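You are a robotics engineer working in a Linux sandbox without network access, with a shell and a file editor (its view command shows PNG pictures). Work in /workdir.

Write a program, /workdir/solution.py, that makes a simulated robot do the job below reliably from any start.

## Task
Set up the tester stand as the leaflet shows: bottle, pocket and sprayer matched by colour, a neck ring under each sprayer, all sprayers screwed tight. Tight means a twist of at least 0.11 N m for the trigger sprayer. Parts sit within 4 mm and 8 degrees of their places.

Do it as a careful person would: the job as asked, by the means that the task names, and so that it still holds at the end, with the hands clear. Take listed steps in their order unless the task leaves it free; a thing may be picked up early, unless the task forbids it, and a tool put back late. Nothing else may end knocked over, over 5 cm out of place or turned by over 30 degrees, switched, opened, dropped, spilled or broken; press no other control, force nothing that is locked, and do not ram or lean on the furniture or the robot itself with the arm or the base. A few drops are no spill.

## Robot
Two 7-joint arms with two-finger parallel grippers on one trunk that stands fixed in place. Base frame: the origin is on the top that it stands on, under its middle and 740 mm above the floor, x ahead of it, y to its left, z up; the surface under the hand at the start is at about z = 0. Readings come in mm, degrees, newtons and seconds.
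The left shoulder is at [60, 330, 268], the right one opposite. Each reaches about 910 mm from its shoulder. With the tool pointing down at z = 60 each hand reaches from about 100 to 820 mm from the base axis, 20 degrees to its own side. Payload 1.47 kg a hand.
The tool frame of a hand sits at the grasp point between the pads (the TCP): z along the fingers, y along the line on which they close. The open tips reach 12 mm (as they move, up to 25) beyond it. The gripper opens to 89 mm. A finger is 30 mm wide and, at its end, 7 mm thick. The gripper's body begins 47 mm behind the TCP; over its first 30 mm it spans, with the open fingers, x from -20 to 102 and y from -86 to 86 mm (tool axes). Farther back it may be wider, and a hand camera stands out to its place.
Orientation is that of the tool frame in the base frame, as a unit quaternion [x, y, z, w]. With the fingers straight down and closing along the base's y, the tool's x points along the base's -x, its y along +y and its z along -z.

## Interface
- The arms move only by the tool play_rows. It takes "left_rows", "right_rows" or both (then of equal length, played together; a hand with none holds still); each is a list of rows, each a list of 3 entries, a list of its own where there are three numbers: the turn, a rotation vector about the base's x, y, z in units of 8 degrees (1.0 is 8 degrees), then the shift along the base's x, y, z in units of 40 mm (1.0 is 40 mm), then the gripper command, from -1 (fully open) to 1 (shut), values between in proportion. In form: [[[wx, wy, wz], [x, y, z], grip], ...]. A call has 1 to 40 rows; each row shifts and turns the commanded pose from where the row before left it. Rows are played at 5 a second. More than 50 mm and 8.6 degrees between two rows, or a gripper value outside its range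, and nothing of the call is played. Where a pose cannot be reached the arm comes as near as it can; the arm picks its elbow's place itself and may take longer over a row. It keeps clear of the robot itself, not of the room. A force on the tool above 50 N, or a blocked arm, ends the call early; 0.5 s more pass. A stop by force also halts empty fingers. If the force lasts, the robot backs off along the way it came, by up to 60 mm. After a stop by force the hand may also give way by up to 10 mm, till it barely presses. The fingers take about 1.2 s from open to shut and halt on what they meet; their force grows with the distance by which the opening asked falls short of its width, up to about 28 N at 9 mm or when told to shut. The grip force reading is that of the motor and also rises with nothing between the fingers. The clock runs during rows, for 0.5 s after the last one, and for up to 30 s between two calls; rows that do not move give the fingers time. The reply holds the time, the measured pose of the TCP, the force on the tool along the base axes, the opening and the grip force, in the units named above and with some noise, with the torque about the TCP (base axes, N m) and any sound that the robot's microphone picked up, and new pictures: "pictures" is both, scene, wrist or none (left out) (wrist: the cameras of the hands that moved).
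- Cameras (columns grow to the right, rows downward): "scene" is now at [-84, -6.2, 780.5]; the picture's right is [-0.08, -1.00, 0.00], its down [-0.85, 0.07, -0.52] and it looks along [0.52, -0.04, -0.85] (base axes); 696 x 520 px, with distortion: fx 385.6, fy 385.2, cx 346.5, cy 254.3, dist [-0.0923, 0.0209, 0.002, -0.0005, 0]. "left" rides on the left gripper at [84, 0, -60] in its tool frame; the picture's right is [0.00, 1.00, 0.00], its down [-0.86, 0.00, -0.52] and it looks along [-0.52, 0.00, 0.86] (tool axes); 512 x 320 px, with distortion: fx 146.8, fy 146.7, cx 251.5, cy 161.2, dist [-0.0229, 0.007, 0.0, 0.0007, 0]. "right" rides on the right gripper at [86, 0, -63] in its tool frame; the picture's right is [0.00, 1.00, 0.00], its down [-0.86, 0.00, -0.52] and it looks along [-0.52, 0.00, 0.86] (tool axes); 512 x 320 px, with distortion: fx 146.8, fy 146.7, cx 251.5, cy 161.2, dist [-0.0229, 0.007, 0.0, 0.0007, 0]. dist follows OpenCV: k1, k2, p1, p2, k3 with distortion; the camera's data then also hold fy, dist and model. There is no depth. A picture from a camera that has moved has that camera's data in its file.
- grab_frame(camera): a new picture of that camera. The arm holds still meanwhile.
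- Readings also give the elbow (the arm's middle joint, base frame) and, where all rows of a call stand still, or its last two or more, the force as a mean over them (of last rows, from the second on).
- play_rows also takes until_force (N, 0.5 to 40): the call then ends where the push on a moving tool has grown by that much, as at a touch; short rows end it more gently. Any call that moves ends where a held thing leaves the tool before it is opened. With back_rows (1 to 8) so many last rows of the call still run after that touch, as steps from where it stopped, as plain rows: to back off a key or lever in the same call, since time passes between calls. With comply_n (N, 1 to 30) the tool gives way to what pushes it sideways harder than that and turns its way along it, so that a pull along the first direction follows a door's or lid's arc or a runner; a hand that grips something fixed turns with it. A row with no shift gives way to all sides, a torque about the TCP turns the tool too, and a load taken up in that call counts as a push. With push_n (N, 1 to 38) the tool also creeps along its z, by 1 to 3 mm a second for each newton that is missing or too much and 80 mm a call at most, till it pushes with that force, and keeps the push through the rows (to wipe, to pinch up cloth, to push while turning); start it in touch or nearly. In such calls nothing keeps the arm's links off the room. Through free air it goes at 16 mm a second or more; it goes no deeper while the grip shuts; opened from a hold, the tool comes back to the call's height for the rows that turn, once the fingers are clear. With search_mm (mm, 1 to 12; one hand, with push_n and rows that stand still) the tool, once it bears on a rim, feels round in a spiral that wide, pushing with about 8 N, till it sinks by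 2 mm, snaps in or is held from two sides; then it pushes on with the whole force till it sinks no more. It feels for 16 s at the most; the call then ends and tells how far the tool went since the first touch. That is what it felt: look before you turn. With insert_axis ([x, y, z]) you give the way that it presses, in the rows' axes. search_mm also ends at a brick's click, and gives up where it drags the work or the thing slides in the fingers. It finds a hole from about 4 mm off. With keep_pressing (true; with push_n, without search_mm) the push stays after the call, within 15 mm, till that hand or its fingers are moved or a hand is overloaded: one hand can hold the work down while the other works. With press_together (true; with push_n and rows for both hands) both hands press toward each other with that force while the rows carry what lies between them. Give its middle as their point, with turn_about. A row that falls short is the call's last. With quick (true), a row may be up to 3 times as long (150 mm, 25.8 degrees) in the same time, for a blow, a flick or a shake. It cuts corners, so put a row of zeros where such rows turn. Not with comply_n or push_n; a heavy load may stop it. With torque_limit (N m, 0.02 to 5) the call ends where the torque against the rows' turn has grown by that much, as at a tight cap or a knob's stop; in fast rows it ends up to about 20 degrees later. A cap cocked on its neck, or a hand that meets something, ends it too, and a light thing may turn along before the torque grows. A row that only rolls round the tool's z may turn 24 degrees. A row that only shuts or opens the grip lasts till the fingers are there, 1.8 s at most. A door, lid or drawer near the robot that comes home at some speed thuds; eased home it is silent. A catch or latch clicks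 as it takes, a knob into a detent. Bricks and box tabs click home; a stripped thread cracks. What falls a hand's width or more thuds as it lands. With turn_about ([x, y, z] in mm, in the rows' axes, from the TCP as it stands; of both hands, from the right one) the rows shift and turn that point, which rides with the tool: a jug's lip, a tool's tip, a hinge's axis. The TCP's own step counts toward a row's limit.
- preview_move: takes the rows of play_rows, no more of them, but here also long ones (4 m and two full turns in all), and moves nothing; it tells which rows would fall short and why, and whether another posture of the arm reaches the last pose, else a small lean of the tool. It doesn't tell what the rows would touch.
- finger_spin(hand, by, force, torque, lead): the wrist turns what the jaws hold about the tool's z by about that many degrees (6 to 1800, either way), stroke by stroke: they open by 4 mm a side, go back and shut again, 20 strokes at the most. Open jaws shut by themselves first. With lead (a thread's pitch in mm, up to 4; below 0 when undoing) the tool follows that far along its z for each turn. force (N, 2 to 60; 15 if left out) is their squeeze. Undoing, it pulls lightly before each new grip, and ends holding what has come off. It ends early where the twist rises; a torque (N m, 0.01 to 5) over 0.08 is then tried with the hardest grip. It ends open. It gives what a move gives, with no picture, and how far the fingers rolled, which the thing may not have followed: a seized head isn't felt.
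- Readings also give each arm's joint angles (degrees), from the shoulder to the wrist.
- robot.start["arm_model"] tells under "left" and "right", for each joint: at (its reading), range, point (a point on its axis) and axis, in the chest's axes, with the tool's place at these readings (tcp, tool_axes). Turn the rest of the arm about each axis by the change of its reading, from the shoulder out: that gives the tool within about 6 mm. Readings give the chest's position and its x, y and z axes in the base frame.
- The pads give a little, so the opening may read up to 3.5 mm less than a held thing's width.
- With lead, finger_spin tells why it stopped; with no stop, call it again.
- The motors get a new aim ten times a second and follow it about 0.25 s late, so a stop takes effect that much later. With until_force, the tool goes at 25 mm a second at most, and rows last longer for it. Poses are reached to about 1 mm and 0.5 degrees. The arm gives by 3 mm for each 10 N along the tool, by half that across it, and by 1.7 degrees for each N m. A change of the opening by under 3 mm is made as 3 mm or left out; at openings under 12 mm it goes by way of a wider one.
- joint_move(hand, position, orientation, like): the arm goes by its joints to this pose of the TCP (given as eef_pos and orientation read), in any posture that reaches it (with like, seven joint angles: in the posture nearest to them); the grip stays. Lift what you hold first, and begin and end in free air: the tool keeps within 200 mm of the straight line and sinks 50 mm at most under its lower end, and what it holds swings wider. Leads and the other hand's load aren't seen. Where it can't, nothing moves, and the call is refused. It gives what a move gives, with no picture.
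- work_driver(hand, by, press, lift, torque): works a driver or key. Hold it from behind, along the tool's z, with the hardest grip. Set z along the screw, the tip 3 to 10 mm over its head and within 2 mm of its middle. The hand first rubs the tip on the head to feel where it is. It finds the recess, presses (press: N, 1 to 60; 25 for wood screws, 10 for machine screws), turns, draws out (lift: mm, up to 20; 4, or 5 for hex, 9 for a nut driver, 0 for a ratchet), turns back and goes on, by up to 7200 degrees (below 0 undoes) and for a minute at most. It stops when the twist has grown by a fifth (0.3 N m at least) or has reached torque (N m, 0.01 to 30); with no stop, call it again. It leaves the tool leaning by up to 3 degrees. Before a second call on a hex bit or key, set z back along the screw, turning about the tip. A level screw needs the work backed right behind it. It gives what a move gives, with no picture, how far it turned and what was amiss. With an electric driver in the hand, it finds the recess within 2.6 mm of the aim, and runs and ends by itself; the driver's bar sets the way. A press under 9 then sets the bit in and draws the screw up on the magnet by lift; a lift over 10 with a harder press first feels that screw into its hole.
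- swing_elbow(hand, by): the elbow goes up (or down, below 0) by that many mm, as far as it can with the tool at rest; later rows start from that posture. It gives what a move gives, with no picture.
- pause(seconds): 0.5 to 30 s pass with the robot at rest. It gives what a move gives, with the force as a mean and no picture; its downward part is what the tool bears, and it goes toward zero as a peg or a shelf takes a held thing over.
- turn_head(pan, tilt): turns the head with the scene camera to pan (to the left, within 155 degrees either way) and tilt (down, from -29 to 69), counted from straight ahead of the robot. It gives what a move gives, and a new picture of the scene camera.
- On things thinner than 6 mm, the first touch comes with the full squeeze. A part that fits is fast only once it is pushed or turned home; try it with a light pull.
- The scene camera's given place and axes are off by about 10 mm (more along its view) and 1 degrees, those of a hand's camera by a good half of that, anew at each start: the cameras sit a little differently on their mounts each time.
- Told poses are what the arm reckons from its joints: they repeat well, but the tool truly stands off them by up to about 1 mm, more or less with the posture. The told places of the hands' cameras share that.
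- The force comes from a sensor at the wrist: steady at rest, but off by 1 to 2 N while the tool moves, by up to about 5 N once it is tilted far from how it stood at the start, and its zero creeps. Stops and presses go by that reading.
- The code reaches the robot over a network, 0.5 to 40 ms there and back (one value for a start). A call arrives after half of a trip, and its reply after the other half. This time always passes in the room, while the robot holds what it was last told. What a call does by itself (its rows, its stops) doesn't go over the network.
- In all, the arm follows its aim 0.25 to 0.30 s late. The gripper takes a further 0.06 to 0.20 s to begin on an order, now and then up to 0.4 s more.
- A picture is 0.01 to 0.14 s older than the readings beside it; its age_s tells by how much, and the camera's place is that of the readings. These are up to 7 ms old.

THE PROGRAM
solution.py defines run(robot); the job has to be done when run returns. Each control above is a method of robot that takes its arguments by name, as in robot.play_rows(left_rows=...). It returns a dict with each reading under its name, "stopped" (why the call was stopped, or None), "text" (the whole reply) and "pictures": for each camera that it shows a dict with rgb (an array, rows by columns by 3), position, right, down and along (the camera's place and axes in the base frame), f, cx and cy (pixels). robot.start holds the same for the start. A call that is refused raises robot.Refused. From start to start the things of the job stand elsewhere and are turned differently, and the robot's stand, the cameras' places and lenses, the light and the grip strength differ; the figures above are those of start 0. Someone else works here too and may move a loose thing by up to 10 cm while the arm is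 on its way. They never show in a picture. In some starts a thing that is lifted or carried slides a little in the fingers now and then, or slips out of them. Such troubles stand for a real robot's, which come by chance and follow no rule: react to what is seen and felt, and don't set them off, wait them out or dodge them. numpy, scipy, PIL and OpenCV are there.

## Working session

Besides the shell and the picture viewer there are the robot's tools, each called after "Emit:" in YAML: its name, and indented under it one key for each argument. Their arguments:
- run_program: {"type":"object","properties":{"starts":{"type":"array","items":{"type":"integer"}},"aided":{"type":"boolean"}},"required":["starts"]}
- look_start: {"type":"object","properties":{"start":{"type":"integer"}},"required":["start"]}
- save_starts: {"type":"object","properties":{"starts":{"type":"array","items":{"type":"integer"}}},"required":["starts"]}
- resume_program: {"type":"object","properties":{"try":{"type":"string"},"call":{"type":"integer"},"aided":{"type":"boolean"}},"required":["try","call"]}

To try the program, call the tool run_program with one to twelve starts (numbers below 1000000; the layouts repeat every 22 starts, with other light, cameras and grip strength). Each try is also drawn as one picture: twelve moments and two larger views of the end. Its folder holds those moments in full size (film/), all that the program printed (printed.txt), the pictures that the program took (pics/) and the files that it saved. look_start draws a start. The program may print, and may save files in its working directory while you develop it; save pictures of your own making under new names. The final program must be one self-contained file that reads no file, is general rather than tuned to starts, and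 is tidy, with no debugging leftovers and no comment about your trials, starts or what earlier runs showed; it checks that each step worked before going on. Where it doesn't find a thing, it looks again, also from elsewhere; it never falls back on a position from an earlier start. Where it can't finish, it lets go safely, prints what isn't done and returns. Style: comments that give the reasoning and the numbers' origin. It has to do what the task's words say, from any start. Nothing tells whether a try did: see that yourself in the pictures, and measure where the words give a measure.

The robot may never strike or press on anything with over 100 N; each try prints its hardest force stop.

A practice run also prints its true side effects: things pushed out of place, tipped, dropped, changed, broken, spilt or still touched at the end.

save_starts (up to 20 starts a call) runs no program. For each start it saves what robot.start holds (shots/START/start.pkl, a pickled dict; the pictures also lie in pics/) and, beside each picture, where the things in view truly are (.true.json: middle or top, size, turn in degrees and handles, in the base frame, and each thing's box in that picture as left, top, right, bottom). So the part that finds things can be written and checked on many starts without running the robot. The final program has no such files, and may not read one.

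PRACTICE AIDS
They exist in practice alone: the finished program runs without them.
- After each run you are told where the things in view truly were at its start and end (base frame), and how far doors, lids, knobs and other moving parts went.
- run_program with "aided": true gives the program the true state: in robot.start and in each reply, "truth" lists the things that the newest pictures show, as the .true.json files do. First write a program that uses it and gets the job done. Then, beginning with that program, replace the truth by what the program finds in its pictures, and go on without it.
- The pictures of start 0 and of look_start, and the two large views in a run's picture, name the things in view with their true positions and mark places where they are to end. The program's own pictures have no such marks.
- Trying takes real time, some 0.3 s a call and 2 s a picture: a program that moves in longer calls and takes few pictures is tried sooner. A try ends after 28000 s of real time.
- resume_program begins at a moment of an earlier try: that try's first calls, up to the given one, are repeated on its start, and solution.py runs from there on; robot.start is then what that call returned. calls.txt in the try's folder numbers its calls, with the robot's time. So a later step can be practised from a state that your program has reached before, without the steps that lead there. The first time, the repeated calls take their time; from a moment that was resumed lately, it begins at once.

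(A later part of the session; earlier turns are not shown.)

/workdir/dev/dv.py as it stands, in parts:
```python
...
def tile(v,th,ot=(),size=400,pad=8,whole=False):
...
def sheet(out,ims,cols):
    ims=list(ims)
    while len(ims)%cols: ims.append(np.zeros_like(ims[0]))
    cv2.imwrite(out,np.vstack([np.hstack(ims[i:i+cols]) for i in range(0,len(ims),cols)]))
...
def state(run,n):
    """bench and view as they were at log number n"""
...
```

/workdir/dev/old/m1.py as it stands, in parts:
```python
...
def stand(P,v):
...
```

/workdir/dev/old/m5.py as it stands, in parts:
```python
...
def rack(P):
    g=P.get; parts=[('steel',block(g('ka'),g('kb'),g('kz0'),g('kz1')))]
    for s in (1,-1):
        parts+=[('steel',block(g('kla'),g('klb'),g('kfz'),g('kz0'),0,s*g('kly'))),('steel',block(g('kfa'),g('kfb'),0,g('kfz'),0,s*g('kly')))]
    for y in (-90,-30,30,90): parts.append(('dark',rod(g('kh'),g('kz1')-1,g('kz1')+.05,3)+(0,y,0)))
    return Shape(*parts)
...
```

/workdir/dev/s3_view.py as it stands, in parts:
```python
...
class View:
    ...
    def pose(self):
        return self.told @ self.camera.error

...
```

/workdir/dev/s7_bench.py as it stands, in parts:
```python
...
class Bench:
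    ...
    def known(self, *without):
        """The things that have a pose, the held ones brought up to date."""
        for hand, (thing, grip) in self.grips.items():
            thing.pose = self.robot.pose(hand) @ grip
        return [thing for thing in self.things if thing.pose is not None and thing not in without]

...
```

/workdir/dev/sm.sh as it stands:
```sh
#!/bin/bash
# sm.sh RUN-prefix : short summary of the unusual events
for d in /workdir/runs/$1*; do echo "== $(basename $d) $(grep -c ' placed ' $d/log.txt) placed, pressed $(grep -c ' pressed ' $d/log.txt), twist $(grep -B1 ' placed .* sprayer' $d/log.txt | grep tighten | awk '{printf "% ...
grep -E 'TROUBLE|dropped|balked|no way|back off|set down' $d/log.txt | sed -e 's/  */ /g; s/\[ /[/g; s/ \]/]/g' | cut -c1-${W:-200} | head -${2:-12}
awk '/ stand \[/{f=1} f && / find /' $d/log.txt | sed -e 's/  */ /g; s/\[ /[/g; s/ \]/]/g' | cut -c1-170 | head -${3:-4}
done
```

```bash
cd /workdir/dev; cat s5_motion.py; cat s0_debug.py
```

```text
from s3_view import *  #DEV
from s4_arm import *  #DEV

# ---------------------------------------------------------------- planning and making moves

WALL = 740.0        # nothing of the robot goes farther ahead: the wall stands behind the table
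OVERHEAD = 185.0    # on longer ways all stays above a standing bottle, wherever one may have been put
SWING_STEP = np.array([3, 3, 3, 3, 6, 6, 12])     # degrees of each joint that move the hand some 25 mm
# Detours: the shoulder leans back and the elbow folds, which draws the hand in; the wrist keeps its tilt.
BENDS = [np.array([0, -back, 0, fold, 0, back - fold, 0]) for back, fold in ((8, 0), (15, 10), (25, 28), (38, 45))]
# A planned move: a shift upward by rows, postures for joint_move, the last pose and the joints there.
Way = collections.namedtuple('Way', 'rise swings goal joints')


def leg(start, goal, stride=34.0):
    """One tool pose a row, straight from start (left out) to goal, easing in and out."""
    way, swing = (goal - start)[:3, 3], rotvec(inverse(start) @ goal)
    # A row may turn 8.6 degrees and go 50 mm.
    count = math.ceil(max(np.linalg.norm(way) / stride, np.linalg.norm(swing) / 7.5)) + 2
    speed = np.minimum(np.minimum(np.arange(count) + 1, count - np.arange(count)), 3)
    return [shift(*way * part) @ start @ turn(swing, part) for part in np.cumsum(speed) / speed.sum()]


def raised(pose, height):
    return shift(z=height) @ pose


class Space:
    """The room that one arm has among things that stand still. A load's pose is in the tool frame."""

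    def __init__(self, arm, things):
        self.arm, self.tree = arm, cKDTree(np.vstack([thing.points() for thing in things]))

    def gap(self, points, radii=0.0, enough=30.0):
        return np.min(self.tree.query(points, distance_upper_bound=enough + np.max(radii))[0] - radii)

    def fits(self, pose, opening, margin, load=None, table=True):
        """Whether the hand and its load keep margin from all things, and stay off the table and the wall."""
        points = moved(pose, carried_points(opening, load, 4.0 if margin < 8 else 10.0))
        inside = points[:, 2].min() > 1 and points[:, 0].max() < WALL
        return (inside or not table) and self.gap(points, enough=margin) >= margin

    def crowding(self, poses, opening, margin, load=None):
        """A measure of how far, and with how much of them, the hand and its load come within margin of things."""
        points = np.vstack([moved(pose, carried_points(opening, load, 4.0)) for pose in poses])
        return np.sum(np.maximum(margin - self.tree.query(points, distance_upper_bound=margin)[0], 0) ** 2)

    def admits(self, postures, opening, margin, load=None):
        """Whether the whole arm is clear of all things and of itself in these postures."""
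        arm, column, lower = self.arm, slice(len(COLUMN)), slice(-len(LOWER_ARM), None)
        for posture in postures[::-1]:
            balls, radii, pose = arm.balls(posture), arm.radii, arm.tool(posture)
            hand = moved(pose, carried_points(opening, load, 10.0))
            near = np.vstack([np.c_[hand, np.full(len(hand), 3.0)], np.c_[balls[lower], radii[lower]]])
            to_column = cdist(near[:, :3], balls[column]) - near[:, 3:] - radii[column]
            if (to_column.min() < 0 or np.min(balls[lower, 2] - radii[lower]) < 10
                    or np.max(balls[:, 0] + radii) > WALL + 40
                    or self.gap(balls[column.stop:], radii[column.stop:]) < 10
                    or not self.fits(pose, opening, margin, load)):
                return False
        return True

    def follow(self, joints, poses, opening, margin, load=None):
        """The joints after rows through poses, or None where the arm falls short or comes too near."""
        postures = self.arm.track(joints, poses)
        return postures[-1] if postures and self.admits(postures[1:], opening, margin, load) else None

    def route(self, joints, goal, opening, load=None, like=None):
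        """A way to goal: straight if it is near, else rows up, a swing of the joints and rows down. Or None.

        It ends with the elbow straight up, or with elbow and wrist as in like.
        """
        arm, start = self.arm, self.arm.tool(joints)
        same_posture = like is None or np.abs(like - joints).max() < 45
        if apart(start, goal) < 130 and angle_between(start, goal) < 40 and same_posture:
            after = self.follow(joints, leg(start, goal), opening, 3, load)
            if after is not None:
                return Way(np.eye(4), [], goal, after)
        if arm.posture(goal, like) is None or not self.fits(goal, opening, 3, load):
            return None

        def above(pose, height):
            """Poses at that height: straight over pose, back along the fingers, and aslant to four sides."""
            lift, along = height - pose[2, 3], pose[:3, 2] * (1, 1, 0) / min(pose[2, 2], -0.7)
            slants = (0 * X, along, 0.4 * X, -0.4 * X, 0.4 * Y, -0.4 * Y)
            return [arm.drawn_in(shift(*lift * (Z + slant)) @ pose) for slant in slants] if lift > 0 else [pose]

        @functools.cache
        def way_up(height):
            for first in above(start, height):
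                if self.fits(first, opening, 15, load):
                    high = self.follow(joints, leg(start, first), opening, 1, load)
                    if high is not None:
                        return first @ inverse(start), high
            return None

        @functools.cache
        def way_down(height):
            for last in above(goal, height):
                over = arm.posture(last, like) if self.fits(last, opening, 15, load) else None
                after = None if over is None else self.follow(over, leg(last, goal), opening, 3, load)
                if after is not None:
                    return over, after
            return None

        # Both ends are raised alike if they can be; each has to be so high that all of it is overhead.
        least = [OVERHEAD - (carried_points(opening, load, 10.0) @ pose[2, :3]).min() for pose in (start, goal)]
        ends = []
        for height in max(least) + np.array([0, 30, 60, 90, 125, 170]):
            down = way_down(height) or way_down(least[1])
            up = down and (way_up(height) or way_up(least[0]))
            if up and not (ends and up is ends[-1][0] and down is ends[-1][1]):
                ends.append((up, down))
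                if swings := self.swing([up[1], down[0]], opening, load):
                    return Way(up[0], swings, goal, down[1])
        for bend, ((rise, high), (over, after)) in itertools.product(BENDS, ends[::2]):
            if swings := self.swing([high, high + bend, over + bend, over], opening, load):
                return Way(rise, swings, goal, after)
        return None

    def swing(self, corners, opening, load):
        """Postures for joint_move that lead through corners, or None."""
        swings = []
        for one, two in itertools.pairwise(corners):
            between = np.linspace(one, two, 2 + int(np.abs((two - one) / SWING_STEP).max()))
            if self.arm.slack(two) < 0 or not self.admits(between, opening, 15, load):
                return None
            swings += self.pieces(one, two)
        return swings

    def pieces(self, one, two):
        """Halves a swing till joint_move has no cause to leave the way that was checked.

        That control evens out the tool's tilt between the ends, which can dip a long load by a hand's width.
        """
        ups = np.array([self.arm.tool(posture)[2, :3] for posture in np.linspace(one, two, 5)])
        uneven = np.linalg.norm(ups - unit(np.linspace(ups[0], ups[-1], 5)), axis=1).max()
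        if uneven < math.radians(4) and np.abs(two - one)[:6].max() < 80:
            return [two]
        return self.pieces(one, (one + two) / 2) + self.pieces((one + two) / 2, two)


def carried_points(opening, load, pitch):
    """Points on the hand and its load, in the tool frame."""
    hand = hand_shape(round(opening)).cloud(pitch)[0]
    return hand if load is None else np.vstack([hand, load.points(pitch)])


class Robot:
    """The robot's controls, in poses and millimetres."""

    def __init__(self, controls):
        self.controls, self.reading = controls, controls.start
        self.arms = {hand: Arm(hand, controls.start) for hand in HANDS}
        self.cameras = {name: Camera() for name in ('scene', *HANDS)}
        self.asked = {hand: self.opening(hand) for hand in HANDS}

    def call(self, control, **arguments):
        try:
            reply = getattr(self.controls, control)(**arguments)
        except self.controls.Refused as refusal:
            raise Balked(f'{control} was refused: {refusal}') from None
        if 'left_eef_pos' in reply:
            self.reading = reply
        DEBUG.truth = reply.get('truth', DEBUG.truth); DEBUG.seen += DEBUG.truth if DEBUG.survey_only else []  #DEV
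        return reply

    def pose(self, hand):
        turned = Rotation.from_quat(self.reading[f'{hand}_orientation']).as_rotvec(degrees=True)
        return shift(*self.reading[f'{hand}_eef_pos']) @ turn(turned)

    def joints(self, hand):
        return np.array(self.reading[f'{hand}_joint angles'])

    def opening(self, hand):
        return self.reading[f'{hand}_grip_width']

    def holds(self, hand):
        """Whether something keeps the fingers from the opening asked."""
        return self.opening(hand) > self.asked[hand] + 1.5

    def force(self, hand):
        return np.array(self.reading[f'{hand}_ft_force'])

    def torque(self, hand):
        return np.array(self.reading[f'{hand}_torque'])

    def wrench(self, hand):
        """Force and torque on the tool at rest. The torque is told as one noisy reading, so four are averaged."""
        readings = [self.call('pause', seconds=0.5) for _ in range(4)]
        return np.mean([[reading[f'{hand}_mean force'], reading[f'{hand}_torque']] for reading in readings], 0)

    def parts(self, *hands):
        return [MAST] + [part for hand in hands
                         for part in self.arms[hand].parts(self.joints(hand), self.pose(hand), self.opening(hand))]

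    def view(self, camera):
        picture = self.call('grab_frame', camera=camera)['pictures'][camera]
        DEBUG.snap(camera, picture, self.reading, self); DEBUG.last = camera, picture  #DEV
        return View(picture, self.cameras[camera], self.parts(*HANDS))

    def play(self, hand, poses, rest=2, **options):
        """Goes through poses, one a row, and rests. Tells why it was stopped, if it was."""
        grip = float(np.clip(1 - 2 * self.asked[hand] / WIDE, -1, 1))
        poses = [self.pose(hand), *poses]
        rows = [[(rotvec(b @ inverse(a)) / 8).tolist(), ((b - a)[:3, 3] / 40).tolist(), grip]
                for a, b in itertools.pairwise(poses + poses[-1:] * rest)]
        for first in range(0, len(rows), 40):
            stopped = self.call('play_rows', **{f'{hand}_rows': rows[first:first + 40]}, **options)['stopped']
            if stopped:
                return stopped
        return None

    def confirm(self, hand, goal, stopped, within):
        """Checks that a move through free air was not stopped and has ended at goal."""
        if stopped:
            raise Trouble(f'the {hand} hand was {stopped}')
        if apart(self.pose(hand), goal) > within:
            DEBUG.log('  short', hand, goal[:3, 3], self.pose(hand)[:3, 3], self.joints(hand), self.reading['text'].split('\n')[0][:150])  #DEV
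            raise Balked(f'the {hand} hand fell short')

    def go(self, hand, goal, exact=False):
        """Goes straight through free air. With exact, what the arm lags behind is made good."""
        stopped = self.play(hand, leg(self.pose(hand), goal))
        if not stopped and exact and 0.3 < apart(self.pose(hand), goal) < 8:
            stopped = self.play(hand, [goal])
        self.confirm(hand, goal, stopped, 8)

    def touch(self, hand, goal, force):
        """Goes straight and slowly toward goal, till the push has grown by force; tells whether it stopped."""
        return bool(self.play(hand, leg(self.pose(hand), goal, 5), rest=1, until_force=force))

    def swing(self, hand, posture):
        """Goes by the joints, which is quick and leaves the arm in a known posture."""
        arm, start = self.arms[hand], self.joints(hand)
        pose, change = arm.tool(posture), np.abs(posture - start)
        try:
            stopped = self.call('joint_move', hand=hand, position=pose[:3, 3].tolist(), like=posture.tolist(),
                                orientation=Rotation.from_matrix(pose[:3, :3]).as_quat().tolist())['stopped']
        except Balked:      # it wants more room from the other arm than rows do, so they take the same way
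            DEBUG.log('  balked, by rows', hand, pose[:3, 3])  #DEV
            count = 2 + int(max(change.sum() / 8, change[:4].sum() / 2.5))      # within a row's limits
            stopped = self.play(hand, [arm.tool(joints) for joints in np.linspace(start, posture, count)[1:]])
        self.confirm(hand, pose, stopped, 15)

    def travel(self, hand, way):
        if way.rise[2, 3] > 1:
            self.go(hand, way.rise @ self.pose(hand))
        for posture in way.swings:
            self.swing(hand, posture)
        if apart(self.pose(hand), way.goal) > 3 or not way.swings:
            self.go(hand, way.goal)

    def open_to(self, hand, opening):
        self.asked[hand] = opening
        self.play(hand, [], rest=3)


def viewpoint(target, distance, azimuth, pitch):
    """The tool pose whose camera looks at target along azimuth, pitch degrees below the level."""
    tool = turn(Z, azimuth) @ turn(Y, pitch - math.degrees(math.asin(SIGHT[2]))) @ DOWN
    return at(target - tool[:3, :3] @ (LENS + distance * SIGHT), tool)
import pickle as _pickle, time as _time, sys  #DEV
class DEBUG:  #DEV
    truth = []; n = 0; tag = ''; save = True; t0 = _time.time()  #DEV
    @classmethod  #DEV
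    def snap(c, cam, pic, last, robot):  #DEV
        if c.save: _pickle.dump(dict(pic=pic, state=c.state(robot), truth=c.truth, last={k: v for k, v in last.items() if k not in ('pictures', 'text')}), open(f'snap{c.n:03d}_{cam}_{c.tag}.pkl', 'wb'))  #DEV
        c.n += 1  #DEV
    @classmethod  #DEV
    def state(c, robot):  #DEV
        b = c.bench; b.known()  #DEV
        return dict(poses=[t.pose for t in b.things], cams={k: v.error for k, v in robot.cameras.items()}, grips={h: (b.things.index(t), g) for h, (t, g) in b.grips.items()}, fixed=[b.things.index(t) for t in b.fixed], asked=dict(robot.asked), grasp=c.hands.grasp and tuple(c.hands.grasp), screwed={b.things.index(t): a for t, a in c.job.screwed.items()}, start={k: robot.controls.start[k] for k in ('arm_model', 'chest position')})  #DEV
    @classmethod  #DEV
    def log(c, *a):  #DEV
        import numpy  #DEV
        print(f'[{c.n:3d} {_time.time() - c.t0:4.0f}s]', *(numpy.array2string(x, precision=2 if abs(x).max() < 3 else 1, suppress_small=True) if isinstance(x, numpy.ndarray) else f'{x:.2f}' if isinstance(x, float) else x for x in a), file=open('log.txt', 'a'))  #DEV
        c.left -= a[0] == 'placed'  #DEV
        if c.left == 0: c.left = -1; raise DEBUG.Enough()  #DEV
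    left = -1; survey_only = False; seen = []  #DEV
    class Enough(Exception): pass  #DEV
    @classmethod  #DEV
    def off(c, robot, thing):  #DEV
        import numpy  #DEV
        t = [numpy.array(t['centre']) for t in c.truth if thing.kind in t['name']]  #DEV
        return '' if not t else 'off ' + numpy.array2string(min((thing.middle() - p for p in t), key=numpy.linalg.norm), precision=1, suppress_small=True)  #DEV
    saved = None  #DEV
    @classmethod  #DEV
    def wrap(c, controls):  #DEV
        if c.saved is None: return controls  #DEV
        import base64  #DEV
        c.saved = _pickle.loads(base64.b64decode(c.saved))  #DEV
        class Proxy:  #DEV
            start = {**controls.start, **c.saved['start']}  #DEV
            def __getattr__(self, name): return getattr(controls, name)  #DEV
        return Proxy()  #DEV
    @classmethod  #DEV
    def restore(c, job):  #DEV
        s, b = c.saved, job.bench  #DEV
        if s is None: return  #DEV
        import numpy  #DEV
        A = lambda p: None if p is None else numpy.array(p)  #DEV
        c.n = s['n']; b.survey = lambda: None  #DEV
        for t, p in zip(b.things, s['poses']): t.pose = A(p)  #DEV
        for k, e in s['cams'].items(): job.robot.cameras[k].error = A(e)  #DEV
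        b.grips = {h: (b.things[i], A(g)) for h, (i, g) in s['grips'].items()}; b.fixed = {b.things[i] for i in s['fixed']}  #DEV
        job.robot.asked = s['asked']; job.screwed = {b.things[i]: a for i, a in s.get('screwed', {}).items()}; job.hands.grasp = s['grasp'] and Grasp(A(s['grasp'][0]), *s['grasp'][1:])  #DEV
```

```bash
cd /workdir/runs; for d in 041_*; do echo $d $(awk '{t=$2; if ($4=="pause" && t-p>1.5) printf "%s@%s ", $1, t; p=t}' $d/calls.txt); done; ls 041_start81/pics | grep png | tr '\n' ' '
```

```text
041_start66 134@258.6 853@1555.3 873@1597.3 894@1634.5 998@1809.0
041_start69 946@1720.4
041_start73 786@1422.7
041_start76 439@693.6 952@1647.9 958@1669.9 1005@1757.5
041_start81 196@347.4 286@498.4 450@819.2 1118@1948.8
041_start86 951@1668.7
000_left.png 000_right.png 000_scene.png 009_scene.png 013_left.png 015_left.png 019_left.png 021_left.png 027_left.png 034_right.png 037_right.png 041_right.png 043_right.png 048_right.png 052_right.png 059_right.png 068_left.png 076_left.png 085_left.png 096_left.png 1049_right.png 1054_right.png 1070_left.png 107_left.png 1095_right.png 1103_left.png 1118_right.png 1125_left.png 1128_left.png 1134_left.png 114_left.png 1152_right.png 1158_left.png 1165_right.png 1171_left.png 1181_left.png 125_left.png 136_left.png 139_left.png 149_left.png 188_left.png 192_left.png 202_left.png 212_left.png 220_right.png 236_right.png 246_right.png 259_right.png 276_right.png 287_right.png 291_right.png 301_right.png 312_right.png 318_right.png 328_right.png 334_right.png 343_right.png 353_right.png 360_right.png 376_left.png 395_right.png 398_left.png 402_right.png 405_left.png 483_left.png 491_right.png 504_right.png 506_right.png 508_right.png 515_right.png 538_left.png 555_right.png 577_left.png 582_right.png 608_right.png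 624_right.png 641_right.png 723_right.png 728_right.png 743_left.png 761_right.png 764_left.png 768_right.png 771_left.png 776_right.png 779_left.png 804_left.png 820_left.png 837_left.png 914_left.png 920_right.png 933_left.png 937_right.png 961_right.png 
```

View /workdir/runs/041_start81/film.png

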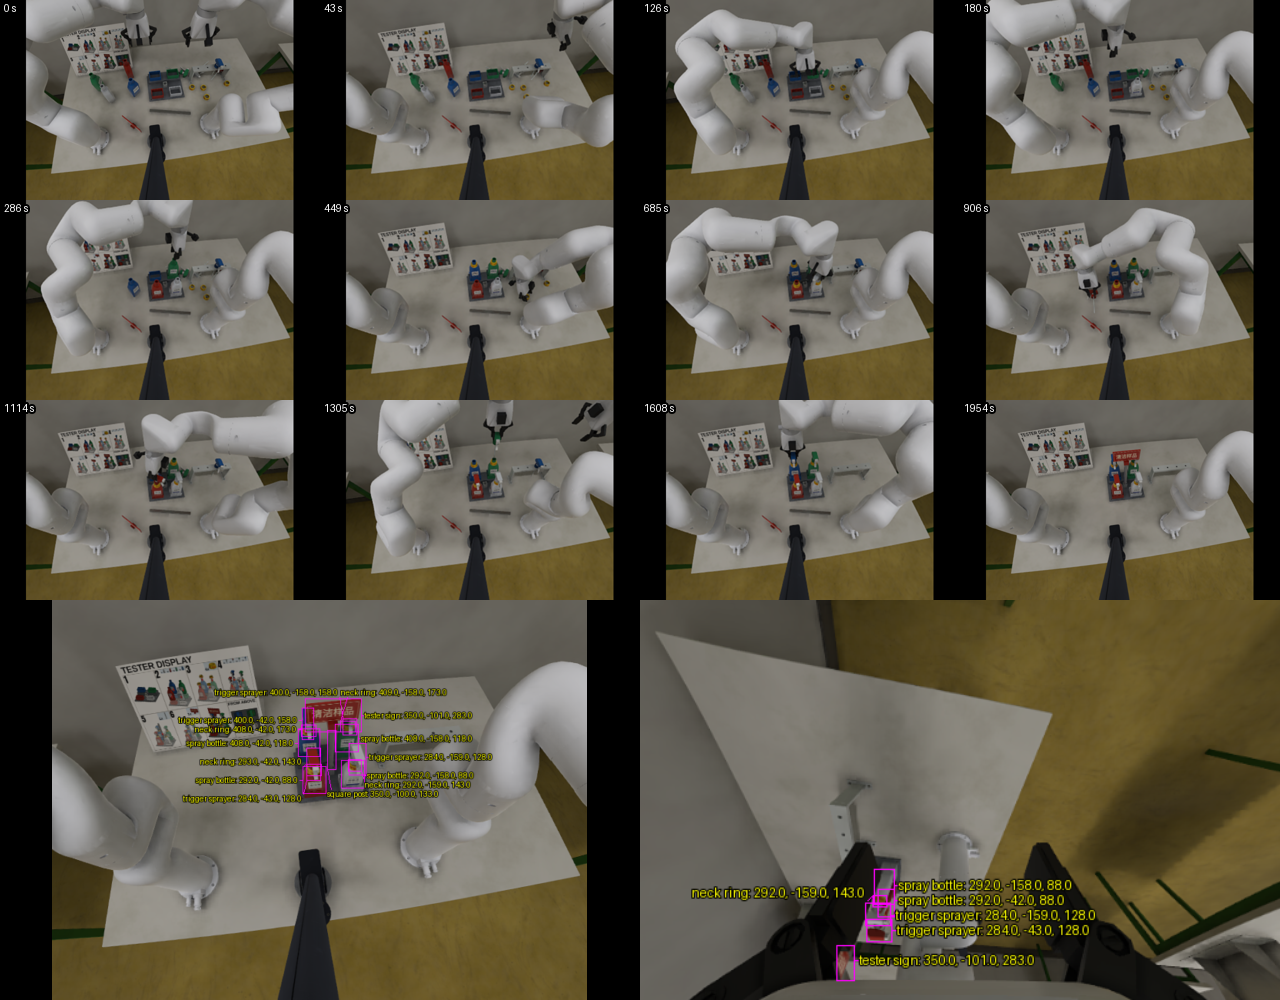

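```bash
cd /workdir/dev; python build.py; sed -n '190,197p;280,287p;444,451p' ../runs/041_start81/calls.txt | tr '\n' ';'
```

```text
2281 lines
190 335.2 s play_rows;191 336.4 s play_rows;192 339.3 s play_rows;193 341.4 s play_rows;194 342.9 s play_rows;195 344.9 s play_rows;196 347.4 s pause;197 348.5 s play_rows;280 485.8 s grab_frame;281 487.7 s play_rows;282 490.7 s play_rows;283 492.4 s play_rows;284 494.1 s play_rows;285 495.9 s play_rows;286 498.4 s pause;287 502.3 s play_rows;444 805.5 s play_rows;445 806.6 s play_rows;446 809.5 s play_rows;447 811.1 s play_rows;448 813.1 s play_rows;449 816.7 s play_rows;450 819.2 s pause;451 820.4 s play_rows;
```

Emit:
run_program:
  starts: [81,66,76]
  aided: true

```text
start 81: the program ran to its end; ended at 1720 s after 958 calls; force stops 0; side effects: none; picture: runs/042_start81/film.png
truly, at the start (base frame, mm): spray bottle middle [331.0, 100.0, 80.0], turned 133.0 degrees; neck ring middle [315.0, -278.0, 9.0], turned 106.0 degrees; spray bottle middle [405.0, 333.0, 80.0], turned 173.0 degrees; neck ring middle [232.0, -355.0, 9.0], turned -32.0 degrees; spray bottle middle [475.0, 130.0, 80.0], turned 15.0 degrees; neck ring middle [302.0, -353.0, 9.0], turned -13.0 degrees; spray bottle middle [312.0, 261.0, 80.0], turned -159.0 degrees; neck ring middle [313.0, -526.0, 9.0], turned -136.0 degrees; square post middle [164.0, -103.0, 8.0], turned -119.0 degrees; tester sign middle [107.0, 124.0, 45.0], turned 45.0 degrees; trigger sprayer middle [372.0, -430.0, 96.0], turned -90.0 degrees; trigger sprayer middle [464.0, -202.0, 18.0], turned -118.0 degrees; trigger sprayer middle [404.0, -471.0, 18.0], turned -49.0 degrees; trigger sprayer middle [454.0, -386.0, 18.0], turned 125.0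 degrees; leaflet middle [630.0, 317.0, 133.0], turned -89.0 degrees
truly, at the end (base frame, mm): spray bottle middle [408.0, -42.0, 118.0], turned 87.0 degrees; neck ring middle [408.0, -43.0, 173.0], turned 10.0 degrees; spray bottle middle [408.0, -158.0, 118.0], turned 87.0 degrees; neck ring middle [293.0, -42.0, 143.0], turned 70.0 degrees; spray bottle middle [292.0, -42.0, 88.0], turned -92.0 degrees; neck ring middle [408.0, -159.0, 173.0], turned -109.0 degrees; spray bottle middle [292.0, -158.0, 88.0], turned 87.0 degrees; neck ring middle [291.0, -159.0, 143.0], turned 20.0 degrees; square post middle [350.0, -100.0, 133.0], turned -90.0 degrees; tester sign middle [350.0, -100.0, 283.0], turned -90.0 degrees; trigger sprayer middle [400.0, -43.0, 158.0], turned -87.0 degrees; trigger sprayer middle [400.0, -158.0, 158.0], turned -88.0 degrees; trigger sprayer middle [284.0, -42.0, 128.0], turned -90.0 degrees; trigger sprayer middle [284.0, -159.0, 128.0], turned -86.0 degrees

start 66: the program ran to its end; ended at 1377 s after 641 calls; force stops 0; side effects: none; picture: runs/042_start66/film.png
truly, at the start (base frame, mm): spray bottle middle [362.0, 150.0, 80.0], turned 9.0 degrees; neck ring middle [199.0, -247.0, 9.0], turned -180.0 degrees; spray bottle middle [381.0, 350.0, 80.0], turned -119.0 degrees; neck ring middle [317.0, -308.0, 9.0], turned -59.0 degrees; spray bottle middle [448.0, 240.0, 80.0], turned -176.0 degrees; neck ring middle [277.0, -376.0, 9.0], turned -93.0 degrees; spray bottle middle [228.0, 248.0, 80.0], turned -109.0 degrees; neck ring middle [337.0, -449.0, 9.0], turned 16.0 degrees; square post middle [258.0, -16.0, 8.0], turned -104.0 degrees; tester sign middle [505.0, 360.0, 45.0], turned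 -123.0 degrees; trigger sprayer middle [531.0, -331.0, 18.0], turned -164.0 degrees; trigger sprayer middle [412.0, -192.0, 17.0], turned 88.0 degrees; trigger sprayer middle [422.0, -440.0, 96.0], turned -90.0 degrees; trigger sprayer middle [422.0, -320.0, 96.0], turned -90.0 degrees
truly, at the end (base frame, mm): spray bottle middle [458.0, 7.0, 118.0], turned 88.0 degrees; neck ring middle [457.0, -108.0, 173.0], turned 174.0 degrees; spray bottle middle [457.0, -108.0, 118.0], turned -91.0 degrees; neck ring middle [458.0, 7.0, 173.0], turned -63.0 degrees; spray bottle middle [342.0, 8.0, 88.0], turned 87.0 degrees; neck ring middle [343.0, 9.0, 143.0], turned 12.0 degrees; spray bottle middle [342.0, -108.0, 88.0], turned -93.0 degrees; neck ring middle [341.0, -107.0, 143.0], turned 177.0 degrees; square post middle [258.0, -16.0, 8.0], turned -104.0 degrees; tester sign middle [505.0, 360.0, 45.0], turned -123.0 degrees; trigger sprayer middle [450.0, 7.0, 158.0], turned -88.0 degrees; trigger sprayer middle [411.0, -198.0, 17.0], turned 92.0 degrees; trigger sprayer middle [334.0, 8.0, 128.0], turned -88.0 degrees; trigger sprayer middle [334.0, -108.0, 128.0], turned -87.0 degrees
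Stopped: no hand can get at the green sprayer. Not done: the green sprayer tight on its bottle; the post in its socket; the sign on the post.

start 76: the program ran to its end; ended at 1747 s after 1015 calls; force stops 0; side effects: none; picture: runs/042_start76/film.png
truly, at the start (base frame, mm): spray bottle middle [316.0, 246.0, 80.0], turned -102.0 degrees; neck ring middle [148.0, -102.0, 9.0], turned 155.0 degrees; spray bottle middle [345.0, 468.0, 80.0], turned -145.0 degrees; neck ring middle [132.0, -172.0, 9.0], turned 86.0 degrees; spray bottle middle [419.0, 267.0, 80.0], turned 43.0 degrees; neck ring middle [289.0, -201.0, 9.0], turned -170.0 degrees; spray bottle middle [449.0, 360.0, 80.0], turned 178.0 degrees; neck ring middle [217.0, -312.0, 9.0], turned -66.0 degrees; square post middle [185.0, 93.0, 8.0], turned -96.0 degrees; tester sign middle [50.0, 187.0, 45.0], turned 28.0 degrees; trigger sprayer middle [372.0, -280.0, 96.0], turned -90.0 degrees; trigger sprayer middle [557.0, 84.0, 18.0], turned 86.0 degrees; trigger sprayer middle [372.0, -340.0, 96.0], turned -90.0 degrees; trigger sprayer middle [372.0, -220.0, 96.0], turned -90.0 degrees; leaflet middle [619.0, 450.0, 133.0], turned -90.0 degrees
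truly, at the end (base frame, mm): spray bottle middle [408.0, 108.0, 118.0], turned -93.0 degrees; neck ring middle [408.0, -9.0, 173.0], turned 7.0 degrees; spray bottle middle [408.0, -8.0, 118.0], turned 87.0 degrees; neck ring middle [291.0, 107.0, 143.0], turned 62.0 degrees; spray bottle middle [292.0, 108.0, 88.0], turned 87.0 degrees; neck ring middle [407.0, 108.0, 173.0], turned 80.0 degrees; spray bottle middle [292.0, -8.0, 88.0], turned 87.0 degrees; neck ring middle [293.0, -8.0, 143.0], turned -57.0 degrees; square post middle [350.0, 50.0, 133.0], turned -90.0 degrees; tester sign middle [351.0, 51.0, 283.0], turned 90.0 degrees; trigger sprayer middle [400.0, 108.0, 158.0], turned -88.0 degrees; trigger sprayer middle [400.0, -8.0, 158.0], turned -89.0 degrees; trigger sprayer middle [284.0, 108.0, 128.0], turned -91.0 degrees; trigger sprayer middle [284.0, -8.0, 128.0], turned -90.0 degrees
```

```bash
cd /workdir/dev; W=230 ./sm.sh 042 20 6; echo; awk '/placed red sprayer/{f=1} f' ../runs/042_start66/log.txt | grep -v -E "stroke|tighten" | sed -e 's/  */ /g; s/\[ /[/g; s/ \]/]/g' | cut -c1-210 | head -60
```

```text
== 042_start66 11 placed, pressed 1, twist 1073/0.17 1073/0.17 1074/0.17  [ 65 3122s] 
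[50 935s] TROUBLE the green sprayer tight on its bottle - the green sprayer did not come free t 890.40
[51 938s] dropped [372.8 -203.8 111.3] [([531.0, -331.0, 18.0], 94), ([411.0, -198.0, 17.0], 90), ([334.0, 8.0, 128.0], 0), ([334.0, -108.0, 128.0], 0)]
[54 1263s] TROUBLE the green sprayer tight on its bottle - no hand can get at the green sprayer t 917.30
[55 1627s] TROUBLE the green sprayer tight on its bottle - no hand can get at the green sprayer t 950.00
[61 2105s] TROUBLE the green sprayer tight on its bottle - no hand can get at the green sprayer t 1207.70
[62 2355s] TROUBLE the green sprayer tight on its bottle - no hand can get at the green sprayer t 1240.40
[63 2595s] TROUBLE the green sprayer tight on its bottle - no hand can get at the green sprayer t 1273.10
[64 2888s] TROUBLE the green sprayer tight on its bottle - no hand can get at the green sprayer t 1305.80
[65 3122s] TROUBLE the green sprayer tight on its bottle - no hand can get at the green sprayer t 1338.50
[54 955s] find green sprayer [422.1 -435.1 95.5] lean 0 [0. 0. 0. 0. 0. 0. 0. 0.] off [-108.9 -104.1 77.5]
[54 958s] find green sprayer [408.1 -197.4 18.] lean 91 [0.67 0.67 0.67 0.4 0.55 0.24 0.29 0.29 0.39 0.35 0. 0. 0. 0.] off [-2.9 0.6 1.]
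== 042_start76 14 placed, pressed 12, twist 1076/0.16 1076/0.17 1076/0.17 1074/0.16  [ 83 1764s] 
[58 964s] TROUBLE the red sprayer tight on its bottle - the red sprayer does not go in t 889.90
[74 1618s] no way left [129.5 725. 425.9]
[74 1618s] back off left [-40.4 -20.1 53.5] 0.23
[78 1679s] balked, by rows left [71.8 236.2 313.4]
[79 1692s] no way left [350.8 40.5 354.2]
[79 1692s] back off left [8.8 -6.9 69.1] 0.01
[79 1697s] no way left [350.8 40.5 354.2]
[79 1697s] back off left [-22.5 42.1 51.2] 0.37
[79 1701s] no way left [350.8 40.5 354.2]
[79 1702s] back off left [33.9 13.7 59.7] 0.19
[79 1706s] no way left [350.8 40.5 354.2]
[79 1706s] back off left [0. 0. 70.] 0.32
[79 1710s] TROUBLE the sign on the post - the left hand has no free way to where it is needed t 1677.00
[80 1714s] no way left [350.8 40.5 354.2]
[80 1715s] back off left [-24.2 -14.1 64.1] 0.09
[80 1719s] no way left [350.8 40.5 354.2]
[80 1719s] back off left [-36.5 26.8 53.4] 0.01
[80 1723s] no way left [350.8 40.5 354.2]
[80 1723s] back off left [17.8 -16.9 65.6] 0.04
== 042_start81 14 placed, pressed 4, twist 1074/0.17 1077/0.16 1074/0.17 1073/0.16  [ 74 1758s] 
[45 840s] set down red sprayer [287. 111.6 16.3] lean 92

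[49 893s] placed red sprayer [0.11 0.91 0.03] [-0.14 0.08 -0.25] 0.82 off [-2.2 -0.3 -0.4] t 845.00
[49 908s] pick green sprayer right [376.9 -201.7 39.7] tilt 40 16.20 4.66 [23. -3. 0. 161. -156. 19. 4.]
[50 925s] see green sprayer [0.77 -0.02 0.08] 0.80 off [-1.2 1.2 0.9]
[50 929s] gripped green sprayer 4.30 [-1.2 0.6 0.9] [0.63 0.12 -0.15]
[50 931s] way out [-4.7 -1.7 0.]
[50 935s] TROUBLE the green sprayer tight on its bottle - the green sprayer did not come free t 890.40
[51 938s] dropped [372.8 -203.8 111.3] [([531.0, -331.0, 18.0], 94), ([411.0, -198.0, 17.0], 90), ([334.0, 8.0, 128.0], 0), ([334.0, -108.0, 128.0], 0)]
[54 955s] find green sprayer [422.1 -435.1 95.5] lean 0 [0. 0. 0. 0. 0. 0. 0. 0.] off [-108.9 -104.1 77.5]
[54 958s] find green sprayer [408.1 -197.4 18.] lean 91 [0.67 0.67 0.67 0.4 0.55 0.24 0.29 0.29 0.39 0.35 0. 0. 0. 0.] off [-2.9 0.6 1.]
[54 1263s] TROUBLE the green sprayer tight on its bottle - no hand can get at the green sprayer t 917.30
[55 1627s] TROUBLE the green sprayer tight on its bottle - no hand can get at the green sprayer t 950.00
[56 1655s] pick blue sprayer right [550.7 -316.7 33.7] tilt 3 26.20 0.64 [1. 21. 0. 127. 2. 29. -16.]
[57 1666s] see blue sprayer [0.82 1.12 -0.11] 0.75 off [-0.6 1. 1.6]
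[57 1670s] gripped blue sprayer 3.90 [-0.7 0.6 -0.1] [0.09 -0.44 0.18]
[57 1672s] way out [12. 0. 0.]
[57 1679s] hand over blue sprayer [243.6 -151.9 201.6]
[58 1693s] held blue sprayer [-0.8 -0.38 0.38] [0.52 0.48 0.46] 0.75 1 off [-0.8 -1.5 1.1] off [-0.4 -0.7 1.4]
[58 1701s] gripped blue sprayer 26.10 [-0.6 1.5 0.4] [0.4 -0.05 0.51]
[60 1726s] held blue sprayer [-0.69 -0.12 0.34] [0.09 -0.18 0.06] 0.76 1 off [-1.3 -0.4 -0.7] off [-2.1 -0.2 -1.]
[60 1726s] line up blue bottle [-1.35 0.18 -0.04] 0.72 miss 1.24 off [-2.2 -0.2 -0.3]
[60 1733s] lowered [-0.4 -0.4 -3.6] [-0.8 0.7 0.4]
[60 1740s] lowered [0.46 -0.09 -0.28] [-1.1 0.8 1.3]
[60 1744s] engaged [456.3 7.3 193.5] -4.30 -0.01
[61 1857s] placed blue sprayer [-0.13 -0.15 -0.] [0.05 -0.12 0.38] 0.75 off [-2.3 -0.2 -0.4] t 1207.70
[61 2105s] TROUBLE the green sprayer tight on its bottle - no hand can get at the green sprayer t 1207.70
[62 2355s] TROUBLE the green sprayer tight on its bottle - no hand can get at the green sprayer t 1240.40
[63 2595s] TROUBLE the green sprayer tight on its bottle - no hand can get at the green sprayer t 1273.10
[64 2888s] TROUBLE the green sprayer tight on its bottle - no hand can get at the green sprayer t 1305.80
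[65 3122s] TROUBLE the green sprayer tight on its bottle - no hand can get at the green sprayer t 1338.50
```

```bash
cd /workdir/dev; export OMP_NUM_THREADS=1; cat > w1.py <<'E'
from dv import *
run='042_start66'
ims=[]
for n in (50,52,53,54):
    r,b,v=state(run,n); g=b.sprayers['green']
    if g.pose is None: g.pose=state(run,55)[1].sprayers['green'].pose
    ims.append(tile(v,[g,b.rack],b.known(g,b.rack),size=500,pad=5))
r,b,v=state(run,50); print(b.sprayers['green'].pose, b.rack.pose[:3,3],b.stand.pose[:3,3])
r,b,v=state(run,55); print(b.sprayers['green'].pose)
sheet('/workdir/v/w1.png',ims,2)
E
python w1.py; cat s4_arm.py
```

```text
[[  -0.    -0.     1.   436.6]
 [  -1.    -0.    -0.  -200.5]
 [   0.    -1.    -0.    17.3]
 [   0.     0.     0.     1. ]] [ 427.8 -349.8   -0. ] [399.1 -49.8  -0. ]
[[   0.    -0.     1.   435.3]
 [  -1.    -0.     0.  -204.9]
 [   0.    -1.    -0.    17.4]
 [   0.     0.     0.     1. ]]
from s1_geom import *  #DEV

# ---------------------------------------------------------------- the robot's build

WIDE = 88.8             # the gripper's full opening
LENS = np.array([85.0, 0.0, -61.0])     # the hand camera's place and line of sight in the tool frame
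SIGHT = unit([-0.52, 0.0, 0.86])

# Balls that enclose the right arm (the left is its mirror image): the last joint that moves each, its
# middle with all joints at zero and counted from the arm's foot, and its radius. They are sized on the
# arm's outline in the pictures. The lower arm and the hand can swing against the column.
COLUMN = ([(0, (0, 0, 0), 70)] + [(0, (0, 0, z), 55) for z in (55, 100, 145)] + [(0, (0, 20, 200), 60)]
          + [(0, (0, y, 268), 62) for y in (0, 60)] + [(1, (0, y, 335), 58) for y in (0, 50)])
UPPER_ARM = ([(1, (0, 0, z), 56) for z in (390, 440)] + [(2, (15, y, 495), 58) for y in (-25, 25)]
             + [(2, (52, y, 560), 62) for y in (-55, 0, 55)] + [(3, (5, y, 625), 58) for y in (-30, 30)])
LOWER_ARM = ([(3, (-25, 0, z), 52) for z in (685, 735, 785)]
             + [(4, (-25, y, z), 52) for y in (-35, 35) for z in (845, 902)]
             + [(5, (-65, 0, 902), 52), (5, (-101, 0, 902), 52), (5, (-101, 0, 950), 50), (6, (-101, 0, 995), 48)])
BALLS = COLUMN + UPPER_ARM + LOWER_ARM
# The head camera's mast: its foot, its bracket, the pole that leans back and the head.
MAST = Thing('mast', Shape(('robot', rod(112, 0, 60)), ('robot', block(180, 60, 45, 105, -35)),
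                           ('robot', solid(oblong(44, 40, 100), oblong(44, 40, 700, -120))),
                           ('robot', block(150, 130, 680, 860, -95))), shift())


def tip_depth(opening):
    """How far the fingertips stand beyond the TCP. They swing on links, from 12 mm when open up to 25."""
    return math.sqrt(55 ** 2 - (opening / 2 - 8.9) ** 2) - 30


@functools.lru_cache(None)
def hand_shape(opening):
    """The gripper at a whole number of mm of opening, with the hump on its back, its camera and the bracket."""
    tip, pad, knuckle = tip_depth(opening), opening / 2, 42 + (WIDE - opening) / 12
    parts = [solid(rounded(78, 100, 36, -150, 2), rounded(70, 108, 26, -95, 2), rounded(42, 90, 12, -47, 2))]
    for side in (1, -1):
        parts.append(solid(*(oblong(a, outer - inner, tip - back, 0, side * (pad + (inner + outer) / 2))
                             for a, inner, outer, back in ((34, 30 - pad, knuckle, 84), (34, 6, knuckle, 62),
                                                           (34, 0, 26, 42), (30, 0, 12, 34), (30, 0, 11, 9),
                                                           (28, 0, 7, 0)))))
    parts += [block(25, 38, -120, -81, -42.5), block(36, 36, -82, -44, 86),
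              slab([(30, -150), (55, -150), (100, -82), (75, -82)], 20)]
    return Shape(*(('robot', rings) for rings in parts))


@functools.lru_cache(None)
def ball_shape(radius):
    return Shape(('robot', ball(radius)))


class Arm:
    """Kinematics from the robot's own arm model."""

    def __init__(self, hand, start):
        model, chest = start['arm_model'][hand], np.array(start['chest position'])
        self.hand, self.side = hand, 1 if hand == 'left' else -1
        self.reference, self.limits = np.array(model['at']), np.array(model['range'])
        self.points, self.axes = model['point'] + chest, unit(model['axis'])
        self.foot = self.points[0] * (1, 1, 0)
        self.tcp = shift(*(model['tcp'] + chest)) @ turn(Rotation.from_matrix(
            np.transpose(model['tool_axes'])).as_rotvec(degrees=True))
        zero = inverse(self.links(np.zeros(7)))
        self.carrier = np.array([link for link, _, _ in BALLS])
        self.middles = np.array([moved(zero[link], self.foot + (x, -self.side * y, z)) for link, (x, y, z), _ in BALLS])
        self.radii = np.array([radius for _, _, radius in BALLS], float)
        # Parked, the arm points outward with its hand 400 mm up and its last joint in mid range.
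        self.parked = np.array([-80.0, -12.0, 0.0, 97.0, 0.0, 95.0, 0.0])

    def links(self, joints):
        """How each link has moved from the posture in which the model was given."""
        steps = np.tile(np.eye(4), (7, 1, 1))
        steps[:, :3, :3] = Rotation.from_rotvec(self.axes * np.radians(joints - self.reference)[:, None]).as_matrix()
        steps[:, :3, 3] = self.points - np.einsum('nij,nj->ni', steps[:, :3, :3], self.points)
        return np.array(list(itertools.accumulate(steps, np.matmul)))

    def tool(self, joints):
        return self.links(joints)[6] @ self.tcp

    def balls(self, joints):
        links = self.links(joints)[self.carrier]
        return np.einsum('nij,nj->ni', links[:, :3, :3], self.middles) + links[:, :3, 3]

    def slack(self, joints):
        """Above 0 where all joints keep 5 degrees from their limits and the elbow 15 from straight (23 degrees)."""
        return min(np.min(np.ptp(self.limits, axis=1) / 2 - np.abs(joints - self.limits.mean(1))) - 5, joints[3] - 38)

    def solve(self, joints, pose, least_slack=0.0, free=np.ones(7), rounds=6):
        """Joints near these that reach pose, or None. Like the robot in its rows, it moves the joints least."""
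        for _ in range(rounds):
            links = self.links(joints)
            tool = links[6] @ self.tcp
            spin = pose[:3, :3] @ tool[:3, :3].T
            # 200 mm count as much as one radian.
            error = np.r_[(pose[:3, 3] - tool[:3, 3]) / 200, (spin - spin.T)[(2, 0, 1), (1, 2, 0)] / 2]
            if error @ error < 1e-5 and np.trace(spin) > 2:
                return joints if self.slack(joints) > least_slack else None
            axes = np.einsum('nij,nj->ni', links[:, :3, :3], self.axes)
            points = np.einsum('nij,nj->ni', links[:, :3, :3], self.points) + links[:, :3, 3]
            rates = np.c_[np.cross(axes, tool[:3, 3] - points) / 200, axes] * free[:, None]
            change = np.degrees(rates @ np.linalg.solve(rates.T @ rates + 1e-4 * np.eye(6), error))
            joints = wrap(joints + change * min(1, 25 / max(np.abs(change).max(), 1e-9)))
        return None

    def to_wrist(self, pose):
        """From the shoulder, 268 mm up, to the wrist, 247 mm behind the TCP."""
        return moved(pose, (0, 0, -247)) - self.foot - 268 * Z

    def drawn_in(self, pose):
        """The pose shifted level toward the shoulder, as far as is needed to reach it with ease."""
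        x, y, z = self.to_wrist(pose)
        excess = math.hypot(x, y) - math.sqrt(max(700 ** 2 - z ** 2, 0))
        return shift(*unit((-x, -y, 0)) * max(excess, 0)) @ pose

    def guess(self, pose, middle=(10, 0, 100, 0, 70)):
        """Joints to solve from: the first and the last point the arm and the hand, middle gives the five between."""
        x, y, _ = self.to_wrist(pose)
        joints = np.array([math.degrees(math.atan2(y, x)) * self.axes[0, 2], *middle, 0])
        joints[6] = heading(inverse(self.tool(joints)) @ pose) * -self.side
        return joints

    def posture(self, pose, like=None):
        """The joints that reach pose with the elbow straight up, or with elbow and wrist as in like. Or None."""
        if np.linalg.norm(self.to_wrist(pose)) > 730:       # beyond the straight arm
            return None
        start = self.guess(pose) if like is None else like
        return self.solve(start, pose, free=np.array([1, 1, 0, 1, 1, 1, 1]), rounds=25)

    def odd_postures(self, pose):
        """Other joints that reach a pose near the arm's foot.

        An elbow that leans bridges the gap in the last joint's turn. A wrist that is turned over has its
        offset of 101 mm inward, so the elbow need not fold so far.
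        """
        if np.linalg.norm(self.to_wrist(pose)) > 400:
            return []
        middles = ([(15, aside, 150, 0, 70) for aside in (25, -25, 50, -50)]
                   + [(0, 0, 150, roll, -30) for roll in (140, -140)])
        postures = (self.posture(pose, self.guess(pose, middle)) for middle in middles)
        return [joints for joints in postures if joints is not None]

    def track(self, joints, poses):
        """The postures that follow poses from joints on, or None."""
        postures = [joints]
        for pose in poses:
            postures.append(self.solve(postures[-1], pose, min(self.slack(joints) - 1, 0)))
            if postures[-1] is None:
                return None
        return postures

    def parts(self, joints, tool, opening, swell=0):
        """The arm, thicker by swell all round, and its hand as things."""
        return [Thing('hand', hand_shape(round(opening)), tool),
                *(Thing('arm', ball_shape(radius + swell), shift(*middle))
                  for middle, radius in zip(self.balls(joints), self.radii))]
```

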